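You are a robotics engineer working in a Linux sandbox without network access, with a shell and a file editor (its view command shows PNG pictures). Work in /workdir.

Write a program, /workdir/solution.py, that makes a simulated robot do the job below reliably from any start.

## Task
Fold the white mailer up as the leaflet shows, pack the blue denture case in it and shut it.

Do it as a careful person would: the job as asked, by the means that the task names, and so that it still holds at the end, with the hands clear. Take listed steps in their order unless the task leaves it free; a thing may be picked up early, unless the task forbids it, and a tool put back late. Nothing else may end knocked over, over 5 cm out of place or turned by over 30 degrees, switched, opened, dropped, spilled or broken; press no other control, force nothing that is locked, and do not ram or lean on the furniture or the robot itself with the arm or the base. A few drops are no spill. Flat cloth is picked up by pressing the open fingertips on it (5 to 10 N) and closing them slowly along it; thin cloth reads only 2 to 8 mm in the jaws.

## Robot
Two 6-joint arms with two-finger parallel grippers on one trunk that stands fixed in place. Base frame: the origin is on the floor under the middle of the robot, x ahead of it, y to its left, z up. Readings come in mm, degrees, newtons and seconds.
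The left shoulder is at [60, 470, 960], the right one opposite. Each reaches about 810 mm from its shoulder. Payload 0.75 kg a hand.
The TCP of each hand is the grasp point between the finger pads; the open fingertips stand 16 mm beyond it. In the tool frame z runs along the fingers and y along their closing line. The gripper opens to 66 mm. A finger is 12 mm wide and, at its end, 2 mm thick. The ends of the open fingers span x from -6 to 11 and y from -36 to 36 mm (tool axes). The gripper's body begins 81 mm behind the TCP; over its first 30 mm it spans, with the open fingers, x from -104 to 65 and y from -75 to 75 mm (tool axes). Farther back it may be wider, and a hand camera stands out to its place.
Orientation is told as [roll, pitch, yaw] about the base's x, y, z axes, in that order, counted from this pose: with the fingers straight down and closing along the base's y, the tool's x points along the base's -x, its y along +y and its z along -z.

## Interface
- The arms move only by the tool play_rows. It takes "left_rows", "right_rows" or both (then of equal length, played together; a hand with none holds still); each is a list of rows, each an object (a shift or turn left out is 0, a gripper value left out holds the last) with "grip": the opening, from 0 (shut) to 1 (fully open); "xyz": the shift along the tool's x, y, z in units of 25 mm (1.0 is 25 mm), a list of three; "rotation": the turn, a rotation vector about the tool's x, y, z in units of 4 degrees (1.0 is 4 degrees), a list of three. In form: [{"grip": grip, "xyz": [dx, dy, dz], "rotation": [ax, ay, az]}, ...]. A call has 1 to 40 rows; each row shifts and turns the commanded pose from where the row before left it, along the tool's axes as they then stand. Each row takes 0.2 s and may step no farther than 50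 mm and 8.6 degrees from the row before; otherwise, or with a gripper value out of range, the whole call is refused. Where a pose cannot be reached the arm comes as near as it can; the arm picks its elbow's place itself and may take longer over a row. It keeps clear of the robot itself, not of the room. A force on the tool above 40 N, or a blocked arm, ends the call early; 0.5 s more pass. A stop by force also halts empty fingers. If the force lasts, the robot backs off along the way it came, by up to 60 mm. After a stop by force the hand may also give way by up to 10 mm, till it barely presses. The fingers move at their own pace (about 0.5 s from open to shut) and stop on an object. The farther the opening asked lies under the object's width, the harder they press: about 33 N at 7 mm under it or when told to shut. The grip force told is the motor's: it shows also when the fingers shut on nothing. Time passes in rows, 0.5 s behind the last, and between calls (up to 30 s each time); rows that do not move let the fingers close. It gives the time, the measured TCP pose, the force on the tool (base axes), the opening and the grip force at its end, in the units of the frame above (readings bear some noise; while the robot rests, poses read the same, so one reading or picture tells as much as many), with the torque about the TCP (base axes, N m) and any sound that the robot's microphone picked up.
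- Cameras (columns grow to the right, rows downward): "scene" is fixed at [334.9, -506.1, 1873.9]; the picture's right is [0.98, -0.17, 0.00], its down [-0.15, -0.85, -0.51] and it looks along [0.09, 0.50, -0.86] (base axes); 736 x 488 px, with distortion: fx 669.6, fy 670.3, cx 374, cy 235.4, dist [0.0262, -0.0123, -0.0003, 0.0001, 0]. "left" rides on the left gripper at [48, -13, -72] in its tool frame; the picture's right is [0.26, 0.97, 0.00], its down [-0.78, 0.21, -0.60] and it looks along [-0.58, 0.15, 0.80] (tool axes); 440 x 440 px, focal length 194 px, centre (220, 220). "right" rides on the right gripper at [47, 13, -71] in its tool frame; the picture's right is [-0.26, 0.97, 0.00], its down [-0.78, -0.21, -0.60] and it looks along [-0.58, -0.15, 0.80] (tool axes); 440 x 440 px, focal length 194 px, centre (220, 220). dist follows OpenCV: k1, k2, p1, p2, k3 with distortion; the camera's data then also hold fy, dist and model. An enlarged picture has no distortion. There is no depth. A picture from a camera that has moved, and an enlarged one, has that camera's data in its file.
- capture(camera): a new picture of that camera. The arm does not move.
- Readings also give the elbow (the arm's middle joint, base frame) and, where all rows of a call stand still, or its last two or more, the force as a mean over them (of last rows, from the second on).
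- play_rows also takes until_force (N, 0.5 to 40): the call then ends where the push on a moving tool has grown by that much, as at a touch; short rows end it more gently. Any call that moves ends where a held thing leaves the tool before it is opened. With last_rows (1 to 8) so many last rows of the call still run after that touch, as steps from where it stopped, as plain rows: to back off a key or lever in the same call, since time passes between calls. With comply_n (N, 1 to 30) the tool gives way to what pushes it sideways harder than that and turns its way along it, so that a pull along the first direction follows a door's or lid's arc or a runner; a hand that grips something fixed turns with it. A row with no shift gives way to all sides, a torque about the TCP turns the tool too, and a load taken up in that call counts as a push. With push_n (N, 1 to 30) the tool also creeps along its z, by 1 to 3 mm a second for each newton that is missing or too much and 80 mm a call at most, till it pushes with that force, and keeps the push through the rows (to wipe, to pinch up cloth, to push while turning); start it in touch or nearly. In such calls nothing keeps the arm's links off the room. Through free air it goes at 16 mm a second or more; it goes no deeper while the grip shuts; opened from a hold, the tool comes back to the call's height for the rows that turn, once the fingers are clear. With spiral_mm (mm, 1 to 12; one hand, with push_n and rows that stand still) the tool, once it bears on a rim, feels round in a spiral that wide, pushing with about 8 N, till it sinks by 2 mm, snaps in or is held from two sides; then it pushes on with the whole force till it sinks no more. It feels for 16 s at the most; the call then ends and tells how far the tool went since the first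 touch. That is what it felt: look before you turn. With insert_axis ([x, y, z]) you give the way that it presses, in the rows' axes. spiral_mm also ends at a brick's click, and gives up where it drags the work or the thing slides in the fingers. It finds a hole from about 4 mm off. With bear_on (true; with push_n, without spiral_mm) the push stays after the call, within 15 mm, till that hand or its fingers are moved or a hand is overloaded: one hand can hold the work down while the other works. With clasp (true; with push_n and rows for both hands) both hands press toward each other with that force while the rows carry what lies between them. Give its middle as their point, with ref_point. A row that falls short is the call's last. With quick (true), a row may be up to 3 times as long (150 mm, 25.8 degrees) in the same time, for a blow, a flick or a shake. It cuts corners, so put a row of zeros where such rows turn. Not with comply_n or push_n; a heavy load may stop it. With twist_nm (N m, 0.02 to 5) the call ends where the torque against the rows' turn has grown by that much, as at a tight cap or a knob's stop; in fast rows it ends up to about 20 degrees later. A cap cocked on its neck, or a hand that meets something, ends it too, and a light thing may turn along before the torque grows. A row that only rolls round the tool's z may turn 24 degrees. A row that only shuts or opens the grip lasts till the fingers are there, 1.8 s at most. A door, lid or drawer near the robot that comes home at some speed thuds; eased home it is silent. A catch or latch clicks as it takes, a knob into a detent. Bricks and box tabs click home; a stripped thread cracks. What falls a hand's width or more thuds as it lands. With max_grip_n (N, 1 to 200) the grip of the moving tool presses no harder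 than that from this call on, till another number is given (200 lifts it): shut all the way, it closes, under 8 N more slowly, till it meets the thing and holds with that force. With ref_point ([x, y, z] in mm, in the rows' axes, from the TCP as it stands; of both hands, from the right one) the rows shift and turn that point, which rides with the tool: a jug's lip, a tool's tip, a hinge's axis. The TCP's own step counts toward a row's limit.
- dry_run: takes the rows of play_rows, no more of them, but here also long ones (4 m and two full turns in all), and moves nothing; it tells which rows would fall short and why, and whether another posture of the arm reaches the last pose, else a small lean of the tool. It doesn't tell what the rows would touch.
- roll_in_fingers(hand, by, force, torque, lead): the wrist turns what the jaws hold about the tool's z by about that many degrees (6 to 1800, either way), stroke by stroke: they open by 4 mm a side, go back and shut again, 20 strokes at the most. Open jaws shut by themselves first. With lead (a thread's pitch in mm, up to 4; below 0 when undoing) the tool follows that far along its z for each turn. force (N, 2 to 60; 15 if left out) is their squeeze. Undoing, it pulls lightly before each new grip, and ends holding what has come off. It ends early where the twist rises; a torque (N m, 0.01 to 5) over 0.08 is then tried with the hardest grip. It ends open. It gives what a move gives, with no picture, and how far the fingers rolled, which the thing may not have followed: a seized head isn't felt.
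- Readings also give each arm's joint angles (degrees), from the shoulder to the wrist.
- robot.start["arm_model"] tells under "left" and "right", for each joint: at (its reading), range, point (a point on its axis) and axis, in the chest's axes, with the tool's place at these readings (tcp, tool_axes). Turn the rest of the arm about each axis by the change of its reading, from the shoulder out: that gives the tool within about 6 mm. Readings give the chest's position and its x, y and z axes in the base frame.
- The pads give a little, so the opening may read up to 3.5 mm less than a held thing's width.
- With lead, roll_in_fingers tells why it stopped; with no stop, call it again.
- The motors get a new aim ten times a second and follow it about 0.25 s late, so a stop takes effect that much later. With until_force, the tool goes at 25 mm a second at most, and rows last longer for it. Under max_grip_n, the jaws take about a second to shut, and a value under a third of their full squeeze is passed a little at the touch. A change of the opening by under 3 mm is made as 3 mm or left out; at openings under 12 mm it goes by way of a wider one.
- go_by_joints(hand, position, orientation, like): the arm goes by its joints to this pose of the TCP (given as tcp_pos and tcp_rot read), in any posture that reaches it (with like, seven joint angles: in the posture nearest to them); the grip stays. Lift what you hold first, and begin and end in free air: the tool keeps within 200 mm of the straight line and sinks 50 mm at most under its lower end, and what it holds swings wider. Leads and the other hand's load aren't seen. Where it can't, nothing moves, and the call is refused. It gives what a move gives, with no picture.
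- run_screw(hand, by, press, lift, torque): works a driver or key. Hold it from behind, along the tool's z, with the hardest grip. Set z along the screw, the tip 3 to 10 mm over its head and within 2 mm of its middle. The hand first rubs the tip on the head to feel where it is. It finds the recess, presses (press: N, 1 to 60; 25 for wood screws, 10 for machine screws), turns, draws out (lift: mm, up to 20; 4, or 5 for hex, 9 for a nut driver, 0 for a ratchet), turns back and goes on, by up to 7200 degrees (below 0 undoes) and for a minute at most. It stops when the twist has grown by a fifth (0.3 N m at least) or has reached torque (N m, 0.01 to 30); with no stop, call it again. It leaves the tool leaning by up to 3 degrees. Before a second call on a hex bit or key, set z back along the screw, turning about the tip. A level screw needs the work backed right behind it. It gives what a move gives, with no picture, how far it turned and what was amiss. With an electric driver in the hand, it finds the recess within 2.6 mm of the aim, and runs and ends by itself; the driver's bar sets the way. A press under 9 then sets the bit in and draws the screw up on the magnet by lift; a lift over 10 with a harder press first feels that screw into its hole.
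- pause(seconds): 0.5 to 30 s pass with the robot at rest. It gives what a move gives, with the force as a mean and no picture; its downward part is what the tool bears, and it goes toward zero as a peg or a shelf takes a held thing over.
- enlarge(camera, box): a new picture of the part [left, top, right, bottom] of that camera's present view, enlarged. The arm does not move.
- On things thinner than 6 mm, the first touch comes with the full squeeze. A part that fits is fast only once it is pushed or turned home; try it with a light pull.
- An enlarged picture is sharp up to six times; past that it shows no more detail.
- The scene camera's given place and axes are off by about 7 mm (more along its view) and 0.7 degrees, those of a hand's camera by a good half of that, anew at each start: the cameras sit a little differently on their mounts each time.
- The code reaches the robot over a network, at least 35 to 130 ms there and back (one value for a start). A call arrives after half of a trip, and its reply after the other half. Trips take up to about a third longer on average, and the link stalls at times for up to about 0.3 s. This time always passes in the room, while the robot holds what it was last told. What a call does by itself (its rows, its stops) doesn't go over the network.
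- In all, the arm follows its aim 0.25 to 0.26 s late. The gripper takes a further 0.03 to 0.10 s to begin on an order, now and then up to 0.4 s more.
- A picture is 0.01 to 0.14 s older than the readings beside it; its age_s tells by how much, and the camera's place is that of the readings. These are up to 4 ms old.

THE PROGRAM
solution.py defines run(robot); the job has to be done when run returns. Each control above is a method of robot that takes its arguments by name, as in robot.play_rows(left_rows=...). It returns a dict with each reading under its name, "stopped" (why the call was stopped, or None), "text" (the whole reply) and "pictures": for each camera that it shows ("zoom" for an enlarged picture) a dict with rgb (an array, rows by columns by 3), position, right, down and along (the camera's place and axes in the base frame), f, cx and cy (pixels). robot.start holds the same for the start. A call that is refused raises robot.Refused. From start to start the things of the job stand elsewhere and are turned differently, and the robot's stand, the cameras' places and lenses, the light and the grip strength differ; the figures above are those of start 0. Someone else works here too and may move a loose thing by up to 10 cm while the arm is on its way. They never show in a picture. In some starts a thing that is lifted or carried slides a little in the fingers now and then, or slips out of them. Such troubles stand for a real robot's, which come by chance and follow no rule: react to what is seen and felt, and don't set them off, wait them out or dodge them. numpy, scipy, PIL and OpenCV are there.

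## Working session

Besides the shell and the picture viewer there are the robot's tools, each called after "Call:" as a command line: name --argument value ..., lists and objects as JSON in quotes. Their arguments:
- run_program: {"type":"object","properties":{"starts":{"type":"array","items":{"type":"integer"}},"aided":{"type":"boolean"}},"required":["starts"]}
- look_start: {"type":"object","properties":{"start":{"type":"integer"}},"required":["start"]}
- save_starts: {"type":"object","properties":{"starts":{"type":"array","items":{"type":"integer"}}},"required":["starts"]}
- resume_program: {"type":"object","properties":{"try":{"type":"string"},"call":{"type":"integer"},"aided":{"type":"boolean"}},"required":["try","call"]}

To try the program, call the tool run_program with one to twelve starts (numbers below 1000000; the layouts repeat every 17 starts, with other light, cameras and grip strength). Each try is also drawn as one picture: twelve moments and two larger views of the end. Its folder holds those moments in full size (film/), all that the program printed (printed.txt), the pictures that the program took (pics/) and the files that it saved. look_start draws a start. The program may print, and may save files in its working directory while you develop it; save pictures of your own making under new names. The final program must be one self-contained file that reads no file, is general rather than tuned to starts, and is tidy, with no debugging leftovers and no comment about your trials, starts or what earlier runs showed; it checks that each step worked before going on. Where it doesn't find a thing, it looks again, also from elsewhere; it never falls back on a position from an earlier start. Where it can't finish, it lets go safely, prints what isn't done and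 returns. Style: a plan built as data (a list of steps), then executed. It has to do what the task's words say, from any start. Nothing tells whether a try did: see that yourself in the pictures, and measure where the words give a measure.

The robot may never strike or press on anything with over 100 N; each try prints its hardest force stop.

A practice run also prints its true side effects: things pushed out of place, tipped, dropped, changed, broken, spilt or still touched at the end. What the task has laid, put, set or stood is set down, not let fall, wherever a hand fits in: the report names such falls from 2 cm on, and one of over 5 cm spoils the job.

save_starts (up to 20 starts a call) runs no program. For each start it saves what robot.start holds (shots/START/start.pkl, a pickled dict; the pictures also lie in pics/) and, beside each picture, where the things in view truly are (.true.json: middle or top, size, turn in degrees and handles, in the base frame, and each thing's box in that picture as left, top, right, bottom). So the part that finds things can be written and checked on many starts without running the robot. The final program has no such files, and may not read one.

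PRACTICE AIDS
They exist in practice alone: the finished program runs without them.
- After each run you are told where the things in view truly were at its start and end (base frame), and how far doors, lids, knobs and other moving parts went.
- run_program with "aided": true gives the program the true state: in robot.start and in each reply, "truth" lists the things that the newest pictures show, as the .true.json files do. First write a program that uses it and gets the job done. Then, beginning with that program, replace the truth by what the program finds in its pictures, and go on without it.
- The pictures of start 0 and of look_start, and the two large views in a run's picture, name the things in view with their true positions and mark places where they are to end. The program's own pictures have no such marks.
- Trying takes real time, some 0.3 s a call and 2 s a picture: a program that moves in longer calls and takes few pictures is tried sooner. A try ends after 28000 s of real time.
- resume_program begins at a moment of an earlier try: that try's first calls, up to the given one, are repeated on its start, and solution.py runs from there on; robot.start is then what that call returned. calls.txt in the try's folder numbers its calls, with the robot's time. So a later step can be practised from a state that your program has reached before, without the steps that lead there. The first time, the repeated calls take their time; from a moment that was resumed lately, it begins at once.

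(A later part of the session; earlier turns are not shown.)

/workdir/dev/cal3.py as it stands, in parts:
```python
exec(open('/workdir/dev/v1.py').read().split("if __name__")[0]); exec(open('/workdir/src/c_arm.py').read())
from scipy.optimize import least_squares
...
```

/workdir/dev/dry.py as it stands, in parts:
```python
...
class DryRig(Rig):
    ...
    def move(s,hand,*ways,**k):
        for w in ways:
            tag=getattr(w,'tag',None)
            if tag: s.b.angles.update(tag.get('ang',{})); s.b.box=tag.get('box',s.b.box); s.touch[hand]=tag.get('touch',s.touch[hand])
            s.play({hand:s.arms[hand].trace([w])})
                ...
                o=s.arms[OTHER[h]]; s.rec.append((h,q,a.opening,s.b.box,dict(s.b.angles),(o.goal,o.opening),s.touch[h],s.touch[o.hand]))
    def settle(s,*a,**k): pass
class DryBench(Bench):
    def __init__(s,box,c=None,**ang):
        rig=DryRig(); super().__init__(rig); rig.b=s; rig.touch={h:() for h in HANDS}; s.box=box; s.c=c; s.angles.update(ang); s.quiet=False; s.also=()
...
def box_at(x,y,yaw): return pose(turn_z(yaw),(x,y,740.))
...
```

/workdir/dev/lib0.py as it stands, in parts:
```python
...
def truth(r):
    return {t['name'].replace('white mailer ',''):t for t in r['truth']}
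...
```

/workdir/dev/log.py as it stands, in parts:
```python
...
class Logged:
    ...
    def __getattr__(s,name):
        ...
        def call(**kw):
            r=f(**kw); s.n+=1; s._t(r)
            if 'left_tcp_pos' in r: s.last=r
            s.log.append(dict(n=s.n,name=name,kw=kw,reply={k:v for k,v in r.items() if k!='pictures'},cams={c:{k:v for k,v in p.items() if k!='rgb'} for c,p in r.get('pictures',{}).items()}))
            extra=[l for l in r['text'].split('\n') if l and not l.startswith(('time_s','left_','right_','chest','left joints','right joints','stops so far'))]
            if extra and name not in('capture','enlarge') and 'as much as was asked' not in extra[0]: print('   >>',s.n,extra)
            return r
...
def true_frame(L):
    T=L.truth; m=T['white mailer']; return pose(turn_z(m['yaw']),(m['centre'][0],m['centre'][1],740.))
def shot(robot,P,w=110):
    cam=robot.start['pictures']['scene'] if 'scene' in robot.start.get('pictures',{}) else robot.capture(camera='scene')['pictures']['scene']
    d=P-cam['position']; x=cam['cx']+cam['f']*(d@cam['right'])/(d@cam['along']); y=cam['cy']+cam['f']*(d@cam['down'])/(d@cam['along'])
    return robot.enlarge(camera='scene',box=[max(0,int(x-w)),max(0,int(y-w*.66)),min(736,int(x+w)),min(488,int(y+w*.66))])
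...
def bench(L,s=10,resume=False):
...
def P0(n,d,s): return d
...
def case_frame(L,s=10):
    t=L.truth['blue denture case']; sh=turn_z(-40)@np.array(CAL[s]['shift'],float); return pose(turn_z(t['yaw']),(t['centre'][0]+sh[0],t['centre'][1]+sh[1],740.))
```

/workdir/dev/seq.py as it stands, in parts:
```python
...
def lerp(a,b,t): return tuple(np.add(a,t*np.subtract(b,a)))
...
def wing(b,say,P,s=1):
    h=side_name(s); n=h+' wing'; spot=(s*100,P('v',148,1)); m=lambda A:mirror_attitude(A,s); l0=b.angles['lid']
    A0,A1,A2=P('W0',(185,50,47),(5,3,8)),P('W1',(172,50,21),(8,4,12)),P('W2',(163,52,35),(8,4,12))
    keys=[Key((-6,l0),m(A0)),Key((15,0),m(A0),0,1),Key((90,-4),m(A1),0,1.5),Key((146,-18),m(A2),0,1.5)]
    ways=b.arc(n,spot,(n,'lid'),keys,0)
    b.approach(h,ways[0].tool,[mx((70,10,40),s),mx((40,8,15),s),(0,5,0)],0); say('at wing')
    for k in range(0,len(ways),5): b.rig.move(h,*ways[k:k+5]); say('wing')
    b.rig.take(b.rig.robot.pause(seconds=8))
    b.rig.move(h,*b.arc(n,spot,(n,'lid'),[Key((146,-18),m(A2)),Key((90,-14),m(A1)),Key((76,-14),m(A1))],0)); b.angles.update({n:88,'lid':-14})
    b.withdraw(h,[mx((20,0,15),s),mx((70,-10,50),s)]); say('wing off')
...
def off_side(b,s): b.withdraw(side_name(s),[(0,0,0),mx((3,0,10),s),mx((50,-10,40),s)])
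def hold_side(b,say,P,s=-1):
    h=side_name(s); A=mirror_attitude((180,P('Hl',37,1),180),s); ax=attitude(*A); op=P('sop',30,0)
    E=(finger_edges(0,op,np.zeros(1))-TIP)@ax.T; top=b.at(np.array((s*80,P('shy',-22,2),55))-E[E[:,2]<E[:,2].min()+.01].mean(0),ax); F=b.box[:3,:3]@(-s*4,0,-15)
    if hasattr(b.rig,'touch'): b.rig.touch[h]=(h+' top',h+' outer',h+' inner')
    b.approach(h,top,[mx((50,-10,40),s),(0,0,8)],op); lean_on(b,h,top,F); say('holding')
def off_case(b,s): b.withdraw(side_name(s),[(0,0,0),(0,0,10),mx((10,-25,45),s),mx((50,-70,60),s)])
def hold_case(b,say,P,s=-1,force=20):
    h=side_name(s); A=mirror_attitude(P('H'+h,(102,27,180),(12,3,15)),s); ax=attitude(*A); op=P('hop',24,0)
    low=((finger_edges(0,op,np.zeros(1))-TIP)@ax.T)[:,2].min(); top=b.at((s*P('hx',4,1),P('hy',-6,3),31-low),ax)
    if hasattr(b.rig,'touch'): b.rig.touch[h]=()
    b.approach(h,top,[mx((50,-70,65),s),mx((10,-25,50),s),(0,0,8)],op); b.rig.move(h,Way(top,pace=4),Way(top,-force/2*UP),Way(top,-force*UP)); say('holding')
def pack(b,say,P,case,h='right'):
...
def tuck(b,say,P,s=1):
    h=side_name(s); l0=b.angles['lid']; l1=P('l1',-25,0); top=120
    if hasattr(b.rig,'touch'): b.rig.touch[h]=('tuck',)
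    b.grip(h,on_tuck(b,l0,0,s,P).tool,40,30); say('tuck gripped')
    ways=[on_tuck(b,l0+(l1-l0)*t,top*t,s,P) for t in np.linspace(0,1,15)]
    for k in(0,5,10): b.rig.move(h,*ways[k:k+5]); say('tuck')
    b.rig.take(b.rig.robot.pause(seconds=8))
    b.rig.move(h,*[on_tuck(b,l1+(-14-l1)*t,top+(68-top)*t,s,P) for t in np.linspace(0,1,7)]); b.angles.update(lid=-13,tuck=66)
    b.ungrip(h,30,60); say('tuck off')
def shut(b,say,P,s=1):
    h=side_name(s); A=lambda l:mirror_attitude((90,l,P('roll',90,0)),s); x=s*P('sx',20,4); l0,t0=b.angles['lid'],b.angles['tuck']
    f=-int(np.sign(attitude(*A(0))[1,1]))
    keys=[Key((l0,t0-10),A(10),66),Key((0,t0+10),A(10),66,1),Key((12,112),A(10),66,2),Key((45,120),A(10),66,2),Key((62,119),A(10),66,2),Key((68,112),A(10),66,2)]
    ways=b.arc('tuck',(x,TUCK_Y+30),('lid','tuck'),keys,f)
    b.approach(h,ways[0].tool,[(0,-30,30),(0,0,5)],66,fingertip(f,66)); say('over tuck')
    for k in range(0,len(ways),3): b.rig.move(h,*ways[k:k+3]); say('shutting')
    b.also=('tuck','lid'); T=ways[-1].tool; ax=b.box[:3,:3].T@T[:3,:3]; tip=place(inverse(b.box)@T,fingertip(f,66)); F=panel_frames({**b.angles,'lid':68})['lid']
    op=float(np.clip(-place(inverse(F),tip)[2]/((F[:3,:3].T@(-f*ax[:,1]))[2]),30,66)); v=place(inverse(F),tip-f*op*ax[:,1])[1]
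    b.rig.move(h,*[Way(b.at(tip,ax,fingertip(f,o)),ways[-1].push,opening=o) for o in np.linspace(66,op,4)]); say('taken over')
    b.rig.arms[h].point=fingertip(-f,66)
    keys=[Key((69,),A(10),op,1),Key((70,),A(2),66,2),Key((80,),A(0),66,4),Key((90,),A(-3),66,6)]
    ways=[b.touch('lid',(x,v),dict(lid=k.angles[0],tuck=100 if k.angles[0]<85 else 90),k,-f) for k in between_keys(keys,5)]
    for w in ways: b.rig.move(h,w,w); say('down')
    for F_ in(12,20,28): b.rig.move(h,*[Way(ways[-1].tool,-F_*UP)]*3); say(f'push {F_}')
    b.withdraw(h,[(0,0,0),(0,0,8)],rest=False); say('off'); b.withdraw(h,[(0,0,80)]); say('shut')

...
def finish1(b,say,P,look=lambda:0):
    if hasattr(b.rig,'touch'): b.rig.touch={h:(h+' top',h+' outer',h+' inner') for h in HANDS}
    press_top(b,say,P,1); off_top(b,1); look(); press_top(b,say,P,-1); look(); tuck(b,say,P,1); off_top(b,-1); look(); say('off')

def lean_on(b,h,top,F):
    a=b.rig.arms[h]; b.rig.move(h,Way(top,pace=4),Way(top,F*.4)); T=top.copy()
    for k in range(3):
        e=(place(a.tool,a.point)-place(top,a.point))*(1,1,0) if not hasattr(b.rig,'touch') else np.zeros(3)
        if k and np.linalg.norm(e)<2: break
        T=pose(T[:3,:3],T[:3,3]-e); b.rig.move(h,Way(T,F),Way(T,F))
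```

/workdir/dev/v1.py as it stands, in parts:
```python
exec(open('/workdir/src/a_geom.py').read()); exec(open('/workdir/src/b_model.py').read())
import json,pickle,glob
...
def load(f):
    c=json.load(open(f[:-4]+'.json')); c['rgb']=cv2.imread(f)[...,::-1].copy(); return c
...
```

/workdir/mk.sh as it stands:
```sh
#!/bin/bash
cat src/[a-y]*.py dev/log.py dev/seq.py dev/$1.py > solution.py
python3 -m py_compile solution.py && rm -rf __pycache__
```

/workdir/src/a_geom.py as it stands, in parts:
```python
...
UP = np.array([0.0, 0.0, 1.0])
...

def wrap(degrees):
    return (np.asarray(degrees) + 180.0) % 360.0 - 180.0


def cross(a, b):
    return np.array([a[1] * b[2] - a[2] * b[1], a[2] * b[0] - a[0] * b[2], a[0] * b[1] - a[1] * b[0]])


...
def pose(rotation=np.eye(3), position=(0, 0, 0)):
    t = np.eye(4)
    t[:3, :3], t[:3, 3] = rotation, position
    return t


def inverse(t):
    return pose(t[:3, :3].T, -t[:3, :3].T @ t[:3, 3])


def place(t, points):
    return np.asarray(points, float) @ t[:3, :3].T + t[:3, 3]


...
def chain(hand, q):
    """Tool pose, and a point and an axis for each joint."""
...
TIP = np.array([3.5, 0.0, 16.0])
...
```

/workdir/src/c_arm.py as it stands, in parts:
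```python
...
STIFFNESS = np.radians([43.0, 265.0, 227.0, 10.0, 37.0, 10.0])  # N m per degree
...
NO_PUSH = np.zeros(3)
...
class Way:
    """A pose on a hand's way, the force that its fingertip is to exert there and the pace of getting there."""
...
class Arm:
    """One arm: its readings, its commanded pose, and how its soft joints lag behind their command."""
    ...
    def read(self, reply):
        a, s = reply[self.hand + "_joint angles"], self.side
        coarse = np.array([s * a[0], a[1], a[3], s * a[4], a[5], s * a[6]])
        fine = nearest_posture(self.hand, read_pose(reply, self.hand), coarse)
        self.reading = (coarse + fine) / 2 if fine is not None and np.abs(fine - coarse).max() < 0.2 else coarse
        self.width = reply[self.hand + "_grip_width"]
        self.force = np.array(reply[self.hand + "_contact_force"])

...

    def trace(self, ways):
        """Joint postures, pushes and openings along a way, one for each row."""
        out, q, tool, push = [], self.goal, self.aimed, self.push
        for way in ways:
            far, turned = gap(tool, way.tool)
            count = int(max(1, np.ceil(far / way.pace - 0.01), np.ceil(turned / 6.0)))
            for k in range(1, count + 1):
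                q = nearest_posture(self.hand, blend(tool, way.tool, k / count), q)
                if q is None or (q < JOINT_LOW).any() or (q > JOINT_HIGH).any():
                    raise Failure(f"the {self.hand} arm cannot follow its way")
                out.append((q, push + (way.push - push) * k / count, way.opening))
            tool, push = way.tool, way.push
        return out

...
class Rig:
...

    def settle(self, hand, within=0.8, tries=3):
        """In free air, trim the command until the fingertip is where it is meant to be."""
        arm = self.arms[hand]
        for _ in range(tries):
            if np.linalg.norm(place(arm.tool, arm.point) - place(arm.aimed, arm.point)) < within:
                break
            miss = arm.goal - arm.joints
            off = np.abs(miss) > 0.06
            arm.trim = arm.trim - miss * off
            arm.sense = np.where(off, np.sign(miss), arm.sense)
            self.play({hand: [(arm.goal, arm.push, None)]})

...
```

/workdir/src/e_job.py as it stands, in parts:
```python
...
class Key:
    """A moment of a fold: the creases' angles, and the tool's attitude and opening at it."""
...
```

Call:
resume_program --try "039_start10" --call 274 --aided true

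```text
start 10: the program ran to its end; ended at 746 s after 136 calls; force stops 0; side effects: none; picture: runs/044_start10/film.png
truly, at the start (base frame, mm): white mailer middle [429.0, 57.0, 741.0], turned -40.0 degrees; blue denture case middle [570.0, -127.0, 754.0], turned 92.0 degrees; white mailer inside top [431.0, 60.0, 743.0], turned -40.0 degrees; white mailer left back ear middle [404.0, 178.0, 741.0], turned to 0.0 degrees (shut 90.0, open 0.0); white mailer left wall top middle [325.0, 144.0, 741.0], turned to 0.0 degrees (shut 90.0, open 0.0); white mailer left outer wall middle [348.0, 125.0, 741.0], turned to -0.0 degrees (shut 90.0, open 0.0); white mailer left inner wall middle [303.0, 163.0, 741.0], turned to 0.0 degrees (shut 90.0, open 0.0); white mailer left lid wing middle [463.0, 231.0, 741.0], turned to 0.0 degrees (shut 90.0, open 0.0); white mailer back wall middle [479.0, 117.0, 741.0], turned to -0.0 degrees (shut 90.0, open 0.0); white mailer left front ear middle [305.0, 61.0, 741.0], turned to -0.0 degrees (shut 90.0, open 0.0); white mailer lid middle [528.0, 175.0, 741.0], turned to -0.0 degrees (shut 90.0, open 0.0); white mailer front wall middle [379.0, -2.0, 741.0], turned to 0.0 degrees (shut 90.0, open 0.0); white mailer tuck flap middle [575.0, 231.0, 741.0], turned to -0.0 degrees (shut 90.0, open 0.0); white mailer right front ear middle [454.0, -64.0, 741.0], turned to -0.0 degrees (shut 90.0, open 0.0); white mailer right back ear middle [552.0, 53.0, 741.0], turned to 0.0 degrees (shut 90.0, open 0.0); white mailer right lid wing middle [594.0, 120.0, 741.0], turned to 0.0 degrees (shut 90.0, open 0.0)
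truly, at the end (base frame, mm): white mailer middle [360.0, 82.0, 741.0], turned -64.0 degrees; blue denture case middle [362.0, 83.0, 757.0], turned 120.0 degrees; white mailer inside top [364.0, 84.0, 743.0], turned -64.0 degrees; white mailer left lid wing middle [356.0, 174.0, 844.0], turned to 23.8 degrees (shut 90.0, open 0.0); white mailer tuck flap middle [376.0, 90.0, 899.0], turned to 68.9 degrees (shut 90.0, open 0.0); white mailer left wall top middle [327.0, 149.0, 794.0], turned to 93.5 degrees (shut 90.0, open 0.0); white mailer lid middle [401.0, 102.0, 844.0], turned to 5.2 degrees (shut 90.0, open 0.0); white mailer left outer wall middle [325.0, 152.0, 768.0], turned to 89.5 degrees (shut 90.0, open 0.0); white mailer left inner wall middle [328.0, 146.0, 768.0], turned to 85.7 degrees (shut 90.0, open 0.0); white mailer left front ear middle [300.0, 136.0, 767.0], turned to 89.4 degrees (shut 90.0, open 0.0); leaflet middle [621.0, 400.0, 873.0], turned -53.0 degrees; white mailer back wall middle [406.0, 105.0, 768.0], turned to 91.0 degrees (shut 90.0, open 0.0); white mailer right lid wing middle [435.0, 24.0, 844.0], turned to 12.0 degrees (shut 90.0, open 0.0); white mailer front wall middle [314.0, 59.0, 768.0], turned to 89.5 degrees (shut 90.0, open 0.0); white mailer right wall top middle [394.0, 15.0, 794.0], turned to 93.4 degrees (shut 90.0, open 0.0); white mailer right inner wall middle [392.0, 18.0, 768.0], turned to 85.8 degrees (shut 90.0, open 0.0)
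truly, parts that move: white mailer left back ear turns from 90 (shut) to 0 (open) degrees: 0 at the start, 0 to 0 on the way, 0 at the end; white mailer left wall top turns from 90 (shut) to 0 (open) degrees: 0 at the start, 0 to 95.1 on the way, 93.5 at the end; white mailer left outer wall turns from 90 (shut) to 0 (open) degrees: -0 at the start, -0 to 90.2 on the way, 89.5 at the end; white mailer left inner wall turns from 90 (shut) to 0 (open) degrees: 0 at the start, 0 to 102.2 on the way, 85.7 at the end; white mailer left lid wing turns from 90 (shut) to 0 (open) degrees: 0 at the start, 0 to 50.8 on the way, 23.8 at the end; white mailer back wall turns from 90 (shut) to 0 (open) degrees: -0 at the start, -0 to 91.5 on the way, 91 at the end; white mailer left front ear turns from 90 (shut) to 0 (open) degrees: -0 at the start, -0 to 89.4 on the way, 89.4 at the end; white mailer lid turns from 90 (shut) to 0 (open) degrees: -0 at the start, -17 to 20.2 on the way, 5.2 at the end
t0 llw=24 lid=7 rlw=25 tf=98
[116] shutting t=719 l:e[-1.6 10.2  5.2] F[5.3 2.2 2.6] r:e[ 5.  -3.4 -3.8] F[ 7.2 -2.5 17.4] [385.0, 73.0, 741.0] y-76.0 t0 llw=24 lid=11 rlw=19 tf=117
[117] shutting t=720 l:e[-5.8 16.2  1.9] F[ 0.9 -0.   1.2] r:e[ 5.  -3.3 -3.8] F[ 8.1 -3.  18.8] [385.0, 73.0, 741.0] y-76.0 t0 llw=24 lid=1 rlw=18 tf=70
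[118] shutting t=722 l:e[-6.2 22.2  4.8] F[-0.9  1.8  2. ] r:e[ 4.9 -3.3 -3.8] F[ 8.4 -2.4 18.2] [385.0, 73.0, 741.0] y-76.0 t0 llw=24 lid=7 rlw=18 tf=69
[119] shutting t=723 l:e[-6.5 25.1  7.4] F[0.7 2.9 5. ] r:e[ 4.9 -3.3 -3.8] F[ 7.1 -2.4 18. ] [385.0, 73.0, 741.0] y-76.0 t0 llw=24 lid=10 rlw=18 tf=71
[120] taken over t=724 l:e[-8.  29.1  7.8] F[4.2 5.5 0.2] r:e[ 3.9 -4.  -3.7] F[ 6.3 -1.4 17.2] [383.0, 74.0, 742.0] y-75.0 t0 llw=24 lid=12 rlw=16 tf=70
[121] down t=725 l:e[-10.7  24.3   9.7] F[-3.1  6.1  9. ] r:e[ 3.5 -3.8 -3.4] F[ 5.9 -0.6 16.6] [381.0, 74.0, 741.0] y-74.0 t0 llw=24 lid=16 rlw=8 tf=69
[122] down t=726 l:e[-9.3 24.2  9.1] F[-7.   5.7  9.7] r:e[ 3.3 -4.1 -3.3] F[ 7.5 -0.8 17.7] [381.0, 74.0, 741.0] y-74.0 t0 llw=24 lid=19 rlw=4 tf=69
[123] down t=727 l:e[-8.7 25.5 11.4] F[-4.8  7.5 11.5] r:e[ 3.5 -4.1 -3.4] F[ 7.5 -1.2 18.6] [381.0, 74.0, 741.0] y-74.0 t0 llw=24 lid=20 rlw=1 tf=69
[124] down t=728 l:e[-8.5 26.7 13.7] F[-6.3  6.5 14.8] r:e[ 3.5 -4.  -3.4] F[ 6.8 -1.2 16.4] [381.0, 74.0, 741.0] y-74.0 t0 llw=24 lid=20 rlw=2 tf=70
[125] down t=729 l:e[-7.1 28.5 14.8] F[-3.6  7.3 15.8] r:e[ 3.5 -4.  -3.4] F[ 5.8 -0.8 17.7] [381.0, 74.0, 741.0] y-74.0 t0 llw=24 lid=18 rlw=6 tf=74
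[126] down t=730 l:e[-7.  31.7 12.4] F[-3.4  8.7 13.7] r:e[ 3.5 -4.  -3.4] F[ 5.7 -0.9 16.8] [381.0, 74.0, 741.0] y-74.0 t0 llw=24 lid=16 rlw=10 tf=81
[127] push 12 t=731 l:e[-6.9 31.8 10.7] F[-1.3  9.7 17.3] r:e[ 3.5 -4.1 -3.4] F[ 5.7 -1.  17.2] [380.0, 74.0, 741.0] y-74.0 t0 llw=24 lid=15 rlw=10 tf=82
[128] push 20 t=732 l:e[-8.9 29.2  7.1] F[ 0.6 10.6 24. ] r:e[ 2.9 -5.1 -4. ] F[ 5.6 -0.9 17.2] [377.0, 75.0, 741.0] y-72.0 t0 llw=24 lid=13 rlw=12 tf=82
[129] push 28 t=733 l:e[-8.9 29.1  7. ] F[-0.8 11.1 29.5] r:e[ 2.9 -5.1 -4. ] F[ 6.  -0.9 17.7] [377.0, 75.0, 741.0] y-72.0 t0 llw=24 lid=13 rlw=12 tf=82
[130] off t=734 l:e[-11.2  27.1  -0.4] F[-1.3  6.5 -1.8] r:e[ 2.7 -5.3 -4. ] F[ 5.7 -0.7 17.2] [374.0, 76.0, 742.0] y-71.0 t0 llw=24 lid=13 rlw=12 tf=81
[132] shut t=741 r:e[ 0.1 -6.2 -4.1] F[ 4.1  0.8 16.5] [360.0, 78.0, 741.0] y-63.0 t0 llw=24 lid=5 rlw=12 tf=69
[135] end t=746 [360.0, 82.0, 741.0] y-64.0 t0 llw=24 lid=5 rlw=12 tf=69
```

```bash
cd /workdir; cut -c1-190 runs/044_start10/printed.txt | head -12
```

```text
[3] start t=501 [384.0, 68.0, 741.0] y-78.0 t0 llw=2 lid=9 rlw=1
[12] pressed t=513 r:e[  1.9 -10.5  -3.3] F[ 6.  -7.1 23.9] [384.0, 68.0, 741.0] y-78.0 t0 llw=2 lid=9 rlw=1
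[22] pressed t=529 l:e[-0.7 -2.6 -4.5] F[ 0.4 -0.6 18.7] [384.0, 68.0, 742.0] y-78.0 t0 llw=2 lid=9 rlw=1
[ 2.9  7.5 17. ]
[101] end t=696 [386.0, 69.0, 741.0] y-76.0 t0 llw=24 lid=3 rlw=25 tf=58
[110] holding t=708 r:e[ 5.8 -3.3 -4. ] F[ 8.2 -4.2 18.8] [385.0, 72.0, 741.0] y-76.0 t0 llw=24 lid=3 rlw=25 tf=58
[112] over tuck t=714 l:e[-0.7 -0.2  0.3] F[-5.1 -1.9 -0.5] r:e[ 5.1 -3.6 -3.6] F[ 6.9 -4.2 18.3] [385.0, 73.0, 741.0] y-76.0 t0 llw=24 lid=3 rlw=25 tf=58
[113] shutting t=716 l:e[ 1.  -1.5  0.6] F[0.5 0.5 2.5] r:e[ 5.1 -3.6 -3.6] F[ 8.5 -3.4 18.6] [385.0, 73.0, 741.0] y-76.0 t0 llw=24 lid=3 rlw=25 tf=58
[114] shutting t=717 l:e[ 0.8 -0.6  2.2] F[5.8 2.8 1.3] r:e[ 4.9 -3.4 -3.3] F[ 7.9 -3.3 17.5] [385.0, 73.0, 741.0] y-76.0 t0 llw=24 lid=5 rlw=25 tf=74
[115] shutting t=718 l:e[0.3 4.3 2.8] F[1.  0.  3.9] r:e[ 4.9 -3.4 -3.3] F[ 6.5 -3.3 18. ] [385.0, 73.0, 741.0] y-76.0 t0 llw=24 lid=7 rlw=25 tf=98
[116] shutting t=719 l:e[-1.6 10.2  5.2] F[5.3 2.2 2.6] r:e[ 5.  -3.4 -3.8] F[ 7.2 -2.5 17.4] [385.0, 73.0, 741.0] y-76.0 t0 llw=24 lid=11 rlw=19 tf=117
[117] shutting t=720 l:e[-5.8 16.2  1.9] F[ 0.9 -0.   1.2] r:e[ 5.  -3.3 -3.8] F[ 8.1 -3.  18.8] [385.0, 73.0, 741.0] y-76.0 t0 llw=24 lid=1 rlw=18 tf=70
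```

```bash
cd /workdir; cat > dev/lw.py <<'E'
import sys,pickle
exec(open('/workdir/dev/dry.py').read()); np.set_printoptions(precision=1,suppress=True)
OFF=dict(left=[0.96,-0.18,0.09,-1.67,0.51,-2.57],right=[-0.02,-0.29,0.5,1.21,-1.82,-0.92])
log=pickle.load(open(glob.glob(f'/workdir/runs/{sys.argv[1]}*/log.pkl')[0],'rb')); h=sys.argv[4]; T={}
for e in log:
    r=e['reply']; T.update({t['name'].replace('white mailer ',''):t for t in r.get('truth',[])})
    if int(sys.argv[2])<=e['n']<=int(sys.argv[3]) and h+'_tcp_pos' in r:
        a=Arm(h,r); a.offsets=np.array(OFF[h]); m=T['white mailer']; B=box_at(*m['centre'][:2],m['yaw']+.26)@pose(position=(-.8,2.5,0))
        print(e['n'],e['name'][:5],place(inverse(B)@a.tool,TIP),B[:3,:3].T@a.force,m['centre'],m['yaw'],[T[k]['now'] for k in sys.argv[5:]])
E
python3 dev/lw.py 044 24 40 right lid 'tuck flap'; python3 dev/lw.py 044 66 76 left lid 'left lid wing'; echo; python3 dev/lw.py 042 62 70 left lid 'left lid wing'
```

```text
24 play_ [ 94.7  27.7 203.4] [ 1.4 -5.1 -0.4] [384.0, 68.0, 742.0] -78.0 [9.0, 0.0]
25 play_ [ 53.   30.5 180.3] [ 3.1 -4.8  0.5] [384.0, 68.0, 741.0] -78.0 [9.0, 0.0]
26 play_ [ 52.5  34.2 181.2] [ 1.4 -3.6  1.1] [384.0, 68.0, 741.0] -78.0 [9.0, 0.0]
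27 play_ [ 52.1  33.7 182.3] [ 0.5 -0.8 -2.4] [384.0, 68.0, 741.0] -78.0 [9.0, 0.0]
28 play_ [ 53.2  34.6 181.7] [-1.5  4.  -1.2] [384.0, 68.0, 741.0] -78.0 [9.0, 0.0]
29 play_ [ 42.7  34.9 175. ] [ 2.6 -5.6  0.8] [384.0, 68.0, 741.0] -78.0 [9.0, 0.0]
30 play_ [ 42.1  36.7 176.3] [ 3.1 -4.1  1.4] [384.0, 68.0, 742.0] -78.0 [7.6, 1.2]
31 play_ [ 41.2  37.5 174.9] [-0.6  2.8 -1.3] [386.0, 69.0, 742.0] -77.0 [3.7, 29.6]
32 play_ [ 40.4  49.2 164.8] [ 0.7 -1.8  3.2] [386.0, 69.0, 742.0] -77.0 [-6.4, 71.8]
33 play_ [ 42.6  65.5 146. ] [ 3.5 -6.1  5.2] [387.0, 69.0, 741.0] -76.0 [-16.9, 114.2]
34 pause [ 42.8  66.8 145.7] [ 3.2 -3.9  2.8] [387.0, 69.0, 741.0] -76.0 [-17.0, 114.6]
35 play_ [ 43.1  52.7 165.8] [-0.5 -1.6 -0.2] [387.0, 70.0, 741.0] -76.0 [-9.0, 64.6]
36 play_ [ 45.9  54.3 164.7] [ 0.1 -1.6 -1.8] [387.0, 70.0, 741.0] -76.0 [-3.1, 64.5]
37 play_ [ 96.4  29.1 182.1] [-1.6  3.6 -2.1] [387.0, 70.0, 741.0] -76.0 [-3.1, 64.5]
38 play_ [ 389.9 -159.9  315.8] [-0.9  3.2  1.4] [387.0, 70.0, 741.0] -76.0 [-3.1, 64.5]
39 play_ [ 390.8 -160.   315.2] [-0.5  3.6  1.3] [387.0, 70.0, 742.0] -76.0 [-3.1, 64.5]
40 play_ [ 390.9 -160.5  314.9] [0.1 2.9 1.6] [387.0, 70.0, 742.0] -76.0 [-3.1, 64.5]
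66 play_ [-97.6  79.1  96.7] [ 0.4 -0.1  1.4] [387.0, 70.0, 741.0] -76.0 [-3.0, 2.2]
67 play_ [-100.4   45.2   97.8] [ 0.3  4.9 -2.9] [387.0, 70.0, 741.0] -76.0 [4.2, 13.6]
68 play_ [-84.8  28.8  98.7] [-0.6  4.8  0.5] [387.0, 70.0, 741.0] -76.0 [5.5, 47.6]
69 play_ [-73.8  38.5 100.2] [-8.7  0.3  2.9] [387.0, 69.0, 741.0] -76.0 [8.9, 50.8]
70 play_ [-58.6  55.7 101.6] [-9.5 -1.   2.2] [387.0, 68.0, 741.0] -76.0 [9.5, 45.2]
71 play_ [-55.2  59.8 101.2] [-8.5 -1.1  2. ] [387.0, 68.0, 741.0] -76.0 [9.4, 46.6]
72 pause [-53.7  59.8 101.3] [-7.   0.4  1.9] [387.0, 68.0, 741.0] -76.0 [10.7, 45.6]
73 play_ [-81.9  37.3 104. ] [ 3.1  2.4 -1.9] [387.0, 68.0, 741.0] -76.0 [8.2, 31.9]
74 play_ [-150.8   25.6  154.1] [ 1.9  1.7 -0.9] [387.0, 68.0, 741.0] -76.0 [2.6, 24.0]
75 play_ [-284.7   10.2  309. ] [-0.6  1.1 -1.9] [387.0, 68.0, 741.0] -76.0 [2.6, 24.0]
76 play_ [-285.1   10.6  311.7] [-0.  -0.2 -1.6] [387.0, 68.0, 741.0] -76.0 [2.6, 24.0]

62 play_ [-99.1  88.1  92.4] [ 2.3  2.9 -1.6] [386.0, 67.0, 741.0] -78.0 [-12.9, 2.2]
63 play_ [-99.   87.   92.8] [-0.8 -2.   1. ] [386.0, 67.0, 741.0] -78.0 [-12.9, 2.2]
64 play_ [-102.9   51.3   97.5] [ 0.1  5.4 -2.6] [386.0, 67.0, 741.0] -78.0 [-5.4, 13.1]
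65 play_ [-91.   29.8  99. ] [-0.9  4.2 -1.9] [386.0, 67.0, 741.0] -78.0 [-3.6, 46.5]
66 play_ [-70.   22.9 102.1] [-4.2 -0.4  1.1] [386.0, 67.0, 741.0] -78.0 [-9.8, 95.6]
67 play_ [-50.7  37.7 104.5] [-3.3 -2.   1.9] [386.0, 67.0, 741.0] -78.0 [-15.7, 131.3]
68 play_ [-46.6  46.4 102.5] [-3.3 -4.   2.1] [386.0, 67.0, 741.0] -78.0 [-17.8, 146.5]
69 pause [-45.1  47.1 102.9] [-2.8 -1.6  2.1] [386.0, 67.0, 741.0] -78.0 [-17.8, 148.5]
70 play_ [-80.7  32.9 104.8] [ 2.4  1.8 -2.9] [386.0, 67.0, 741.0] -78.0 [-12.7, 87.9]
```

```bash
cd /workdir; python3 - <<'E'
s=open('src/c_arm.py').read()
s=s.replace('''    def trace(self, ways):''','''    def stiffness(self):
        """Newtons for each millimetre that the working point is pushed aside."""
        tool, points, axes = chain(self.hand, self.goal)
        levers = np.cross(axes, place(tool, self.point) - points)
        return np.linalg.inv(levers.T @ (levers * np.radians(1.0) / STIFFNESS[:, None]) / 1000.0)

    def miss(self):
        return place(self.aimed, self.point) - place(self.tool, self.point)

    def trace(self, ways):''')
s=s.replace("if np.linalg.norm(place(arm.tool, arm.point) - place(arm.aimed, arm.point)) < within:","if np.linalg.norm(arm.miss()) < within:")
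s=s.replace('''    def settle(self, hand''','''    def follow(self, hand, ways, every=2, most=5.0, watch=None):
        """Go along a way against a resistance, adding as much force as the arm's lag calls for."""
        arm, extra = self.arms[hand], NO_PUSH
        for part in [ways[k:k + every] for k in range(0, len(ways), every)] + [ways[-1:]]:
            self.move(hand, *(Way(way.tool, way.push + extra, way.pace, way.opening) for way in part))
            extra = limited(extra + 0.7 * arm.stiffness() @ arm.miss(), most)
            if watch:
                watch()

    def lean(self, hand, tool, force):
        """Come into touch and bear on, without sliding aside."""
        arm, extra = self.arms[hand], NO_PUSH
        self.move(hand, Way(tool, pace=4.0), Way(tool, 0.3 * force))
        level = np.array([1.0, 1.0, 0.0])
        first = arm.miss()
        for share in (0.65, 1.0, 1.0, 1.0):
            self.move(hand, Way(tool, share * force + extra), Way(tool, share * force + extra))
            slid = (arm.miss() - first) * level
            if share == 1.0 and np.linalg.norm(slid) < 1.5:
                break
            extra = limited(extra + 0.7 * level * (arm.stiffness() @ slid), 4.0)

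    def settle(self, hand''')
open('src/c_arm.py','w').write(s)
s=open('src/a_geom.py').read()
s=s.replace('''def wrap(degrees):''','''def limited(v, most):
    return v * min(1.0, most / (np.linalg.norm(v) + 1e-9))


def wrap(degrees):''')
open('src/a_geom.py','w').write(s)
s=open('dev/dry.py').read()
s=s.replace("    def settle(s,*a,**k): pass","    def settle(s,*a,**k): pass\n    def follow(s,hand,ways,*a,**k): s.move(hand,*ways)\n    def lean(s,hand,tool,F): s.move(hand,Way(tool,F))")
open('dev/dry.py','w').write(s)
s=open('dev/seq.py').read()
s=s[:s.index('def lean_on(')]+"def lean_on(b,h,top,F): b.rig.lean(h,top,F)\n"
s=s.replace("for k in range(0,len(ways),5): b.rig.move(h,*ways[k:k+5]); say('wing')","b.rig.follow(h,ways,watch=lambda:say('wing'))")
s=s.replace("for k in(0,5,10): b.rig.move(h,*ways[k:k+5]); say('tuck')","b.rig.follow(h,ways,3,4,watch=lambda:say('tuck'))").replace("P('l1',-25,0)","P('l1',-29,0)")
s=s.replace("spot=(s*100,P('v',148,1))","spot=(s*102,P('v',152,1))").replace("Key((15,0),m(A0),0,1),Key((90,-4),m(A1),0,1.5)","Key((15,0),m(A0),0,1.5),Key((50,2),m(lerp(A0,A1,.5)),0,2),Key((90,-4),m(A1),0,2)")
s=s.replace("for k in range(0,len(ways),3): b.rig.move(h,*ways[k:k+3]); say('shutting')","b.rig.follow(h,ways,watch=lambda:say('shutting'))")
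s=s.replace("b.rig.move(h,Way(top,pace=4),Way(top,-force/2*UP),Way(top,-force*UP)); say('holding')","b.rig.lean(h,top,-force*UP); say('holding')")
open('dev/seq.py','w').write(s)
E
cat > dev/e17.py <<'E'
SHOW=('lid','llw','rlw','tf')
def main(L):
    b,look,say=bench(L,resume=True); look(); say('start')
    finish1(b,say,P0,look)
    pack(b,say,P0,case_frame(L)); look(); print(place(inverse(true_frame(L)),L.truth['blue denture case']['centre']))
    hold_case(b,say,P0,1); wing(b,say,P0,-1); off_case(b,1); look()
    hold_case(b,say,P0,-1); wing(b,say,P0,1); off_case(b,-1); look(); say('end')
    if min(b.angles['left wing'],b.angles['right wing'])>70:
        hold_side(b,say,P0,1); look(False); shut(b,say,P0,-1); off_side(b,1); look(); say('end'); shot(L,place(b.box,(0,0,50)),70)
    print(' '*1500)
E
./mk.sh e17
```

```text
(no output)
```

Call:
resume_program --try "039_start10" --call 274 --aided true

```text
start 10: the program ran to its end; ended at 763 s after 164 calls; force stops 0; side effects: none; picture: runs/045_start10/film.png
truly, at the start (base frame, mm): white mailer middle [429.0, 57.0, 741.0], turned -40.0 degrees; blue denture case middle [570.0, -127.0, 754.0], turned 92.0 degrees; white mailer inside top [431.0, 60.0, 743.0], turned -40.0 degrees; white mailer left back ear middle [404.0, 178.0, 741.0], turned to 0.0 degrees (shut 90.0, open 0.0); white mailer left wall top middle [325.0, 144.0, 741.0], turned to 0.0 degrees (shut 90.0, open 0.0); white mailer left outer wall middle [348.0, 125.0, 741.0], turned to -0.0 degrees (shut 90.0, open 0.0); white mailer left inner wall middle [303.0, 163.0, 741.0], turned to 0.0 degrees (shut 90.0, open 0.0); white mailer left lid wing middle [463.0, 231.0, 741.0], turned to 0.0 degrees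 (shut 90.0, open 0.0); white mailer back wall middle [479.0, 117.0, 741.0], turned to -0.0 degrees (shut 90.0, open 0.0); white mailer left front ear middle [305.0, 61.0, 741.0], turned to -0.0 degrees (shut 90.0, open 0.0); white mailer lid middle [528.0, 175.0, 741.0], turned to -0.0 degrees (shut 90.0, open 0.0); white mailer front wall middle [379.0, -2.0, 741.0], turned to 0.0 degrees (shut 90.0, open 0.0); white mailer tuck flap middle [575.0, 231.0, 741.0], turned to -0.0 degrees (shut 90.0, open 0.0); white mailer right front ear middle [454.0, -64.0, 741.0], turned to -0.0 degrees (shut 90.0, open 0.0); white mailer right back ear middle [552.0, 53.0, 741.0], turned to 0.0 degrees (shut 90.0, open 0.0); white mailer right lid wing middle [594.0, 120.0, 741.0], turned to 0.0 degrees (shut 90.0, open 0.0)
truly, at the end (base frame, mm): white mailer middle [358.0, 75.0, 741.0], turned -62.0 degrees; blue denture case middle [362.0, 76.0, 757.0], turned 120.0 degrees; white mailer inside top [361.0, 77.0, 743.0], turned -62.0 degrees; white mailer left lid wing middle [346.0, 144.0, 840.0], turned to 90.6 degrees (shut 90.0, open 0.0); white mailer tuck flap middle [364.0, 79.0, 895.0], turned to 69.5 degrees (shut 90.0, open 0.0); white mailer left wall top middle [323.0, 142.0, 794.0], turned to 94.2 degrees (shut 90.0, open 0.0); white mailer lid middle [394.0, 94.0, 843.0], turned to 11.4 degrees (shut 90.0, open 0.0); white mailer left outer wall middle [321.0, 145.0, 768.0], turned to 89.5 degrees (shut 90.0, open 0.0); white mailer left inner wall middle [325.0, 138.0, 768.0], turned to 85.0 degrees (shut 90.0, open 0.0); white mailer left front ear middle [297.0, 128.0, 767.0], turned to 89.4 degrees (shut 90.0, open 0.0); leaflet middle [621.0, 400.0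, 873.0], turned -53.0 degrees; white mailer back wall middle [403.0, 99.0, 768.0], turned to 90.7 degrees (shut 90.0, open 0.0); white mailer right lid wing middle [408.0, 26.0, 840.0], turned to 90.5 degrees (shut 90.0, open 0.0); white mailer front wall middle [312.0, 51.0, 768.0], turned to 89.6 degrees (shut 90.0, open 0.0); white mailer right wall top middle [393.0, 9.0, 794.0], turned to 93.6 degrees (shut 90.0, open 0.0)
truly, parts that move: white mailer left back ear turns from 90 (shut) to 0 (open) degrees: 0 at the start, 0 to 0 on the way, 0 at the end; white mailer left wall top turns from 90 (shut) to 0 (open) degrees: 0 at the start, 0 to 95.1 on the way, 94.2 at the end; white mailer left outer wall turns from 90 (shut) to 0 (open) degrees: -0 at the start, -0 to 90.4 on the way, 89.5 at the end; white mailer left inner wall turns from 90 (shut) to 0 (open) degrees: 0 at the start, 0 to 102.2 on the way, 85 at the end; white mailer left lid wing turns from 90 (shut) to 0 (open) degrees: 0 at the start, 0 to 152.9 on the way, 90.6 at the end; white mailer back wall turns from 90 (shut) to 0 (open) degrees: -0 at the start, -0 to 91.5 on the way, 90.7 at the end; white mailer left front ear turns from 90 (shut) to 0 (open) degrees: -0 at the start, -0 to 89.4 on the way, 89.4 at the end; white mailer lid turns from 90 (shut) to 0 (open) degrees: -0 at the start, -22.3 to 28.8 on the way, 11.4 at the end
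0] y-72.0 t0 llw=91 lid=17 rlw=91 tf=77
[154] down t=746 l:e[-8.3 27.4 13.3] F[-3.5  6.8 13.9] r:e[-3.  -0.7 -1.1] F[ 3.3  1.5 22.2] [375.0, 71.0, 741.0] y-72.0 t0 llw=91 lid=15 rlw=91 tf=84
[155] push 12 t=748 l:e[-8.5 27.7 12. ] F[-0.7  8.9 16.6] r:e[-3.  -0.8 -1.1] F[ 3.1  1.4 20.7] [375.0, 71.0, 741.0] y-72.0 t0 llw=91 lid=15 rlw=91 tf=86
[156] push 20 t=749 l:e[-10.8  26.4   5.4] F[-2.   7.5 20.1] r:e[-3.1 -1.  -1.2] F[ 2.6  0.3 22.5] [373.0, 71.0, 741.0] y-70.0 t0 llw=91 lid=13 rlw=91 tf=91
[157] push 28 t=750 l:e[-11.   26.3   5. ] F[ 6.3 12.7 31.1] r:e[-3.1 -1.  -1.2] F[ 2.3  1.4 22. ] [372.0, 71.0, 741.0] y-70.0 t0 llw=91 lid=13 rlw=91 tf=91
[158] off t=751 l:e[-13.3  21.9  -0.1] F[ 0.9  6.2 -3.6] r:e[-3.6 -1.9 -1.2] F[ 3.5  1.4 22.8] [369.0, 72.0, 742.0] y-68.0 t0 llw=91 lid=12 rlw=91 tf=89
[160] shut t=757 r:e[-4.9 -2.6 -1.4] F[ 1.7  1.  21. ] [358.0, 73.0, 742.0] y-62.0 t0 llw=91 lid=12 rlw=90 tf=70
[163] end t=763 [358.0, 75.0, 741.0] y-62.0 t0 llw=91 lid=11 rlw=90 tf=70
```

```bash
cd /workdir; sed -E 's/\[[0-9]+\.0, [0-9]+\.0, 741\.0\]//; s/ t=[0-9]+//' runs/045_start10/printed.txt | awk '/ wing [lr]/{ if (k++%2) next } {print}' | cut -c1-175 | head -34
```

```text
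[3] start  y-78.0 t0 llw=2 lid=9 rlw=1
[11] pressed r:e[ 1.1  0.2 -2.9] F[-0.9  6.2 19.5] [384.0, 68.0, 742.0] y-78.0 t0 llw=2 lid=9 rlw=1
[19] pressed l:e[-1.7 -0.3 -4.2] F[ 1.   3.  14.9] [383.0, 68.0, 743.0] y-78.0 t1 llw=2 lid=9 rlw=1
[27] tuck gripped l:e[-0.8 -1.  -4.3] F[-0.   2.4 16.3] r:e[ 3.3 -0.3 -1.2] F[ 3.5 -4.5  0.1] [382.0, 68.0, 742.0] y-79.0 t0 llw=2 lid=9 rlw=1
[28] tuck l:e[-0.8 -1.  -4.3] F[-1.2  2.8 17.3] r:e[ 1.6 -0.4  0. ] F[-1.   3.7 -1.4] [383.0, 68.0, 742.0] y-78.0 t1 llw=2 lid=6 rlw=1 tf=14
[29] tuck l:e[-0.8 -1.  -4.3] F[-2.   2.  18.5] r:e[-0.8 -0.8  1.7] F[-0.6  2.1 -0.4] [384.0, 69.0, 743.0] y-77.0 t1 llw=2 lid=1 rlw=1 tf=37
[30] tuck l:e[-1.1 -0.7 -4.2] F[-1.6  1.  18.3] r:e[-0.6 -0.4  2.5] F[ 2.7 -0.5  3.6] [384.0, 69.0, 743.0] y-77.0 t1 llw=2 lid=-7 rlw=1 tf=64
[31] tuck l:e[-1.1 -0.7 -4.2] F[ 1.   2.9 15.8] r:e[ 0.9 -0.1  2.3] F[ 3.4 -4.4  4.3] [384.0, 69.0, 742.0] y-77.0 t0 llw=2 lid=-14 rlw=1 tf=89
[32] tuck l:e[-1.  -0.6 -4.2] F[ 1.7  3.2 13.9] r:e[0.9 0.2 3.1] F[ 3.7 -4.   5.8]  y-77.0 t0 llw=2 lid=-22 rlw=1 tf=115
[33] tuck l:e[-1.  -0.6 -4.2] F[ 1.1  3.6 15.1] r:e[0.9 0.5 3.6] F[ 4.  -4.9  5.9]  y-77.0 t0 llw=2 lid=-22 rlw=1 tf=116
[38] tuck off l:e[-1.  -0.8 -4.3] F[-0.3  2.6 16.4]  y-76.0 t0 llw=2 lid=-9 rlw=1 tf=65
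[41] off [384.0, 70.0, 742.0] y-76.0 t0 llw=2 lid=-9 rlw=1 tf=65
[48] case gripped r:e[-0.8 -0.2 -0.5] F[ 0.4 -1.8  1.7] [384.0, 70.0, 742.0] y-76.0 t0 llw=2 lid=-9 rlw=1 tf=65
[49] lifted r:e[ 1.5 -2.8 -2.9] F[-0.8 -0.4 -1.7] [384.0, 70.0, 742.0] y-76.0 t0 llw=2 lid=-9 rlw=1 tf=65
[55] down r:e[ 1.  -0.5  0.6] F[ 6.7 -5.1  2.8] [384.0, 70.0, 742.0] y-76.0 t0 llw=2 lid=-9 rlw=1 tf=65
[58] packed [384.0, 70.0, 742.0] y-76.0 t0 llw=2 lid=-9 rlw=1 tf=65
[ 3.6  6.3 17. ]
[67] holding r:e[ 1.9 -1.1 -0.4] F[-3.2  7.3 20.7]  y-76.0 t0 llw=2 lid=-9 rlw=1 tf=65
[72] at wing l:e[-0.5 -0.4  0.4] F[ 2.8  2.3 -2.4] r:e[ 1.8 -0.7  0.5] F[-2.6  5.1 20.6]  y-76.0 t0 llw=2 lid=-9 rlw=1 tf=65
[74] wing l:e[ 0.8 -1.7 -0.4] F[ 0.5  3.8 -3. ] r:e[ 1.7 -0.8  0.4] F[-2.   4.8 21. ]  y-76.0 t0 llw=9 lid=-3 rlw=1 tf=65
[76] wing l:e[-0.4 -0.6 -1. ] F[ 0.4  4.2 -2.3] r:e[ 1.9 -1.   0.3] F[-1.7  5.5 21.2]  y-76.0 t0 llw=30 lid=2 rlw=1 tf=65
[78] wing l:e[-1.8  2.2 -0.1] F[-1.1  4.  -0.7] r:e[ 1.9 -1.   0.3] F[-1.6  4.8 20.9]  y-76.0 t0 llw=53 rlw=1 tf=65
[80] wing l:e[ 0.5 -0.1  1.3] F[-3.   0.1 -1.1] r:e[ 1.9 -1.   0.3] F[-2.7  4.7 20.6]  y-76.0 t0 llw=91 lid=-4 rlw=1 tf=65
[82] wing l:e[-2.2  0.5 -1.2] F[-4.4 -2.9  1.5] r:e[ 1.9 -1.   0.3] F[-2.   5.7 21.3]  y-76.0 t0 llw=118 lid=-9 rlw=1 tf=65
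[84] wing l:e[-0.8 -0.2 -0. ] F[-3.3 -2.9  1.7] r:e[ 1.9 -1.   0.3] F[-2.5  5.4 20.9]  y-76.0 t0 llw=151 lid=-13 rlw=1 tf=65
[89] wing off r:e[ 2.3 -1.6 -0.1] F[-1.1  4.1 21.2]  y-76.0 t0 llw=91 lid=-8 rlw=1 tf=65
[99] holding l:e[-1.5  0.7 -0.2] F[ 2.3  6.  24.9]  y-76.0 t0 llw=91 lid=-8 rlw=1 tf=65
[104] at wing l:e[-1.6  0.8 -0.1] F[ 1.8  5.  24.8] r:e[ 1.  -1.2 -1.6] F[ 1.1 -4.   0.6]  y-76.0 t0 llw=91 lid=-8 rlw=1 tf=65
[106] wing l:e[-1.6  0.8 -0.1] F[ 2.2  4.2 25.8] r:e[-0.7 -2.1 -0. ] F[-2.4  9.  -3. ]  y-76.0 t0 llw=91 lid=-3 rlw=7 tf=65
[108] wing l:e[-1.8  0.8 -0.1] F[ 0.8  4.9 25.8] r:e[ 1.1  0.3 -0.8] F[-0.3  8.3  0.4]  y-76.0 t0 llw=91 lid=2 rlw=26 tf=65
[110] wing l:e[-1.8  0.8 -0.1] F[ 2.6  5.1 25.6] r:e[1.7 1.6 0.5] F[0.8 7.1 0.1]  y-76.0 t0 llw=91 rlw=50 tf=65
[112] wing l:e[-1.8  0.8 -0.1] F[ 2.   5.  25.7] r:e[-1.4 -0.7  1.6] F[-0.3  4.3 -1.7]  y-76.0 t0 llw=91 lid=-3 rlw=89 tf=65
[114] wing l:e[-2.   0.7 -0.6] F[ 1.6  5.8 25.8] r:e[ 2.8  0.8 -1.8] F[ 5.  -5.3  0.8]  y-76.0 t0 llw=91 lid=-9 rlw=116 tf=65
[116] wing l:e[-2.   0.6 -0.6] F[ 1.6  4.6 25.6] r:e[ 1.3  1.1 -1.3] F[ 4.3 -6.3  1.1]  y-76.0 t0 llw=91 lid=-13 rlw=151 tf=65
```

```bash
cd /workdir; grep -E 'shutting|over tuck|taken|holding' runs/045_start10/printed.txt | sed -E 's/\[[0-9]+\.0, [0-9]+\.0, 741\.0\]//; s/ t=[0-9]+//; s/r:e.*\] +y/y/' | tail -14; python3 dev/lw.py 045 135 148 left lid 'tuck flap'
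```

```text
[131] holding y-76.0 t0 llw=91 lid=-7 rlw=91 tf=65
[136] over tuck l:e[ 0.6 -0.9 -0.9] F[1.  0.7 1.3] y-76.0 t0 llw=91 lid=-7 rlw=91 tf=65
[137] shutting l:e[-0.8 -2.5  0.1] F[5.9 2.9 0.6] y-76.0 t0 llw=91 lid=-7 rlw=91 tf=65
[138] shutting l:e[-0.3 -0.9  0.9] F[4.1 3.8 1.3] y-76.0 t0 llw=91 lid=-4 rlw=91 tf=72
[139] shutting l:e[-0.5  0.9  1.9] F[5.6 2.1 0.9] y-76.0 t0 llw=91 lid=-1 rlw=91 tf=81
[140] shutting l:e[-0.5  2.1  0.9] F[5.3 3.  2.1] y-76.0 t0 llw=91 lid=2 rlw=91 tf=96
[141] shutting l:e[-0.6  4.3  1.3] F[0.9 0.3 4.6] y-76.0 t0 llw=91 lid=4 rlw=91 tf=110
[142] shutting l:e[-1.3  6.8  2.4] F[5.7 2.6 2.1] y-76.0 t0 llw=91 lid=10 rlw=91 tf=119
[143] shutting l:e[-2.5  7.3 -2.4] F[ 0.7 -0.2  1.8] y-76.0 t0 llw=91 rlw=91 tf=78
[144] shutting l:e[-3.4  7.5  0.5] F[-0.   1.1  2.9] y-76.0 t0 llw=91 lid=6 rlw=91 tf=69
[145] shutting l:e[-2.  11.8  4.9] F[1.7 3.1 4.8] y-76.0 t0 llw=91 lid=16 rlw=91 tf=69
[146] shutting l:e[-1.7 12.7  6.3] F[-0.4  3.8  8.6] y-76.0 t0 llw=91 lid=27 rlw=91 tf=69
[147] shutting l:e[-1.8 12.4  4.8] F[1.3 4.3 7.1] y-76.0 t0 llw=91 lid=29 rlw=91 tf=69
[148] taken over l:e[-6.2 23.5  5.8] F[3.5 4.7 0.9] y-74.0 t0 llw=91 lid=20 rlw=91 tf=69
135 play_ [-19.4  78.  188.7] [5.5 3.9 0.4] [384.0, 70.0, 742.0] -76.0 [-7.2, 64.9]
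136 play_ [-19.5  77.6 185.5] [1.  0.7 1.3] [384.0, 70.0, 742.0] -76.0 [-7.2, 64.9]
137 play_ [-20.9  70.3 179.1] [5.9 2.9 0.6] [384.0, 70.0, 742.0] -76.0 [-6.6, 65.4]
138 play_ [-20.5  61.4 174.3] [4.1 3.8 1.3] [384.0, 70.0, 742.0] -76.0 [-3.8, 72.2]
139 play_ [-20.7  53.9 167.6] [5.6 2.1 0.9] [384.0, 70.0, 741.0] -76.0 [-1.1, 81.4]
140 play_ [-20.8  47.6 157.4] [5.3 3.  2.1] [384.0, 70.0, 741.0] -76.0 [1.5, 96.3]
141 play_ [-20.8  45.  148.7] [0.9 0.3 4.6] [384.0, 70.0, 741.0] -76.0 [4.1, 109.5]
142 play_ [-21.4  37.3 139.2] [5.7 2.6 2.1] [384.0, 70.0, 741.0] -76.0 [10.1, 118.7]
143 play_ [-22.8  23.3 118.8] [ 0.7 -0.2  1.8] [384.0, 70.0, 742.0] -76.0 [-0.2, 78.2]
144 play_ [-23.6  13.1 103.7] [-0.   1.1  2.9] [384.0, 70.0, 742.0] -76.0 [5.7, 69.4]
145 play_ [-22.7   7.7  83.4] [1.7 3.1 4.8] [384.0, 70.0, 741.0] -76.0 [15.9, 69.3]
146 play_ [-22.4   3.7  75.4] [-0.4  3.8  8.6] [384.0, 70.0, 741.0] -76.0 [27.2, 69.2]
147 play_ [-22.5   3.4  73.9] [1.3 4.3 7.1] [384.0, 70.0, 741.0] -76.0 [28.8, 69.2]
148 play_ [-24.2  13.4  74.9] [3.6 4.6 0.9] [380.0, 71.0, 742.0] -74.0 [20.1, 69.2]
```

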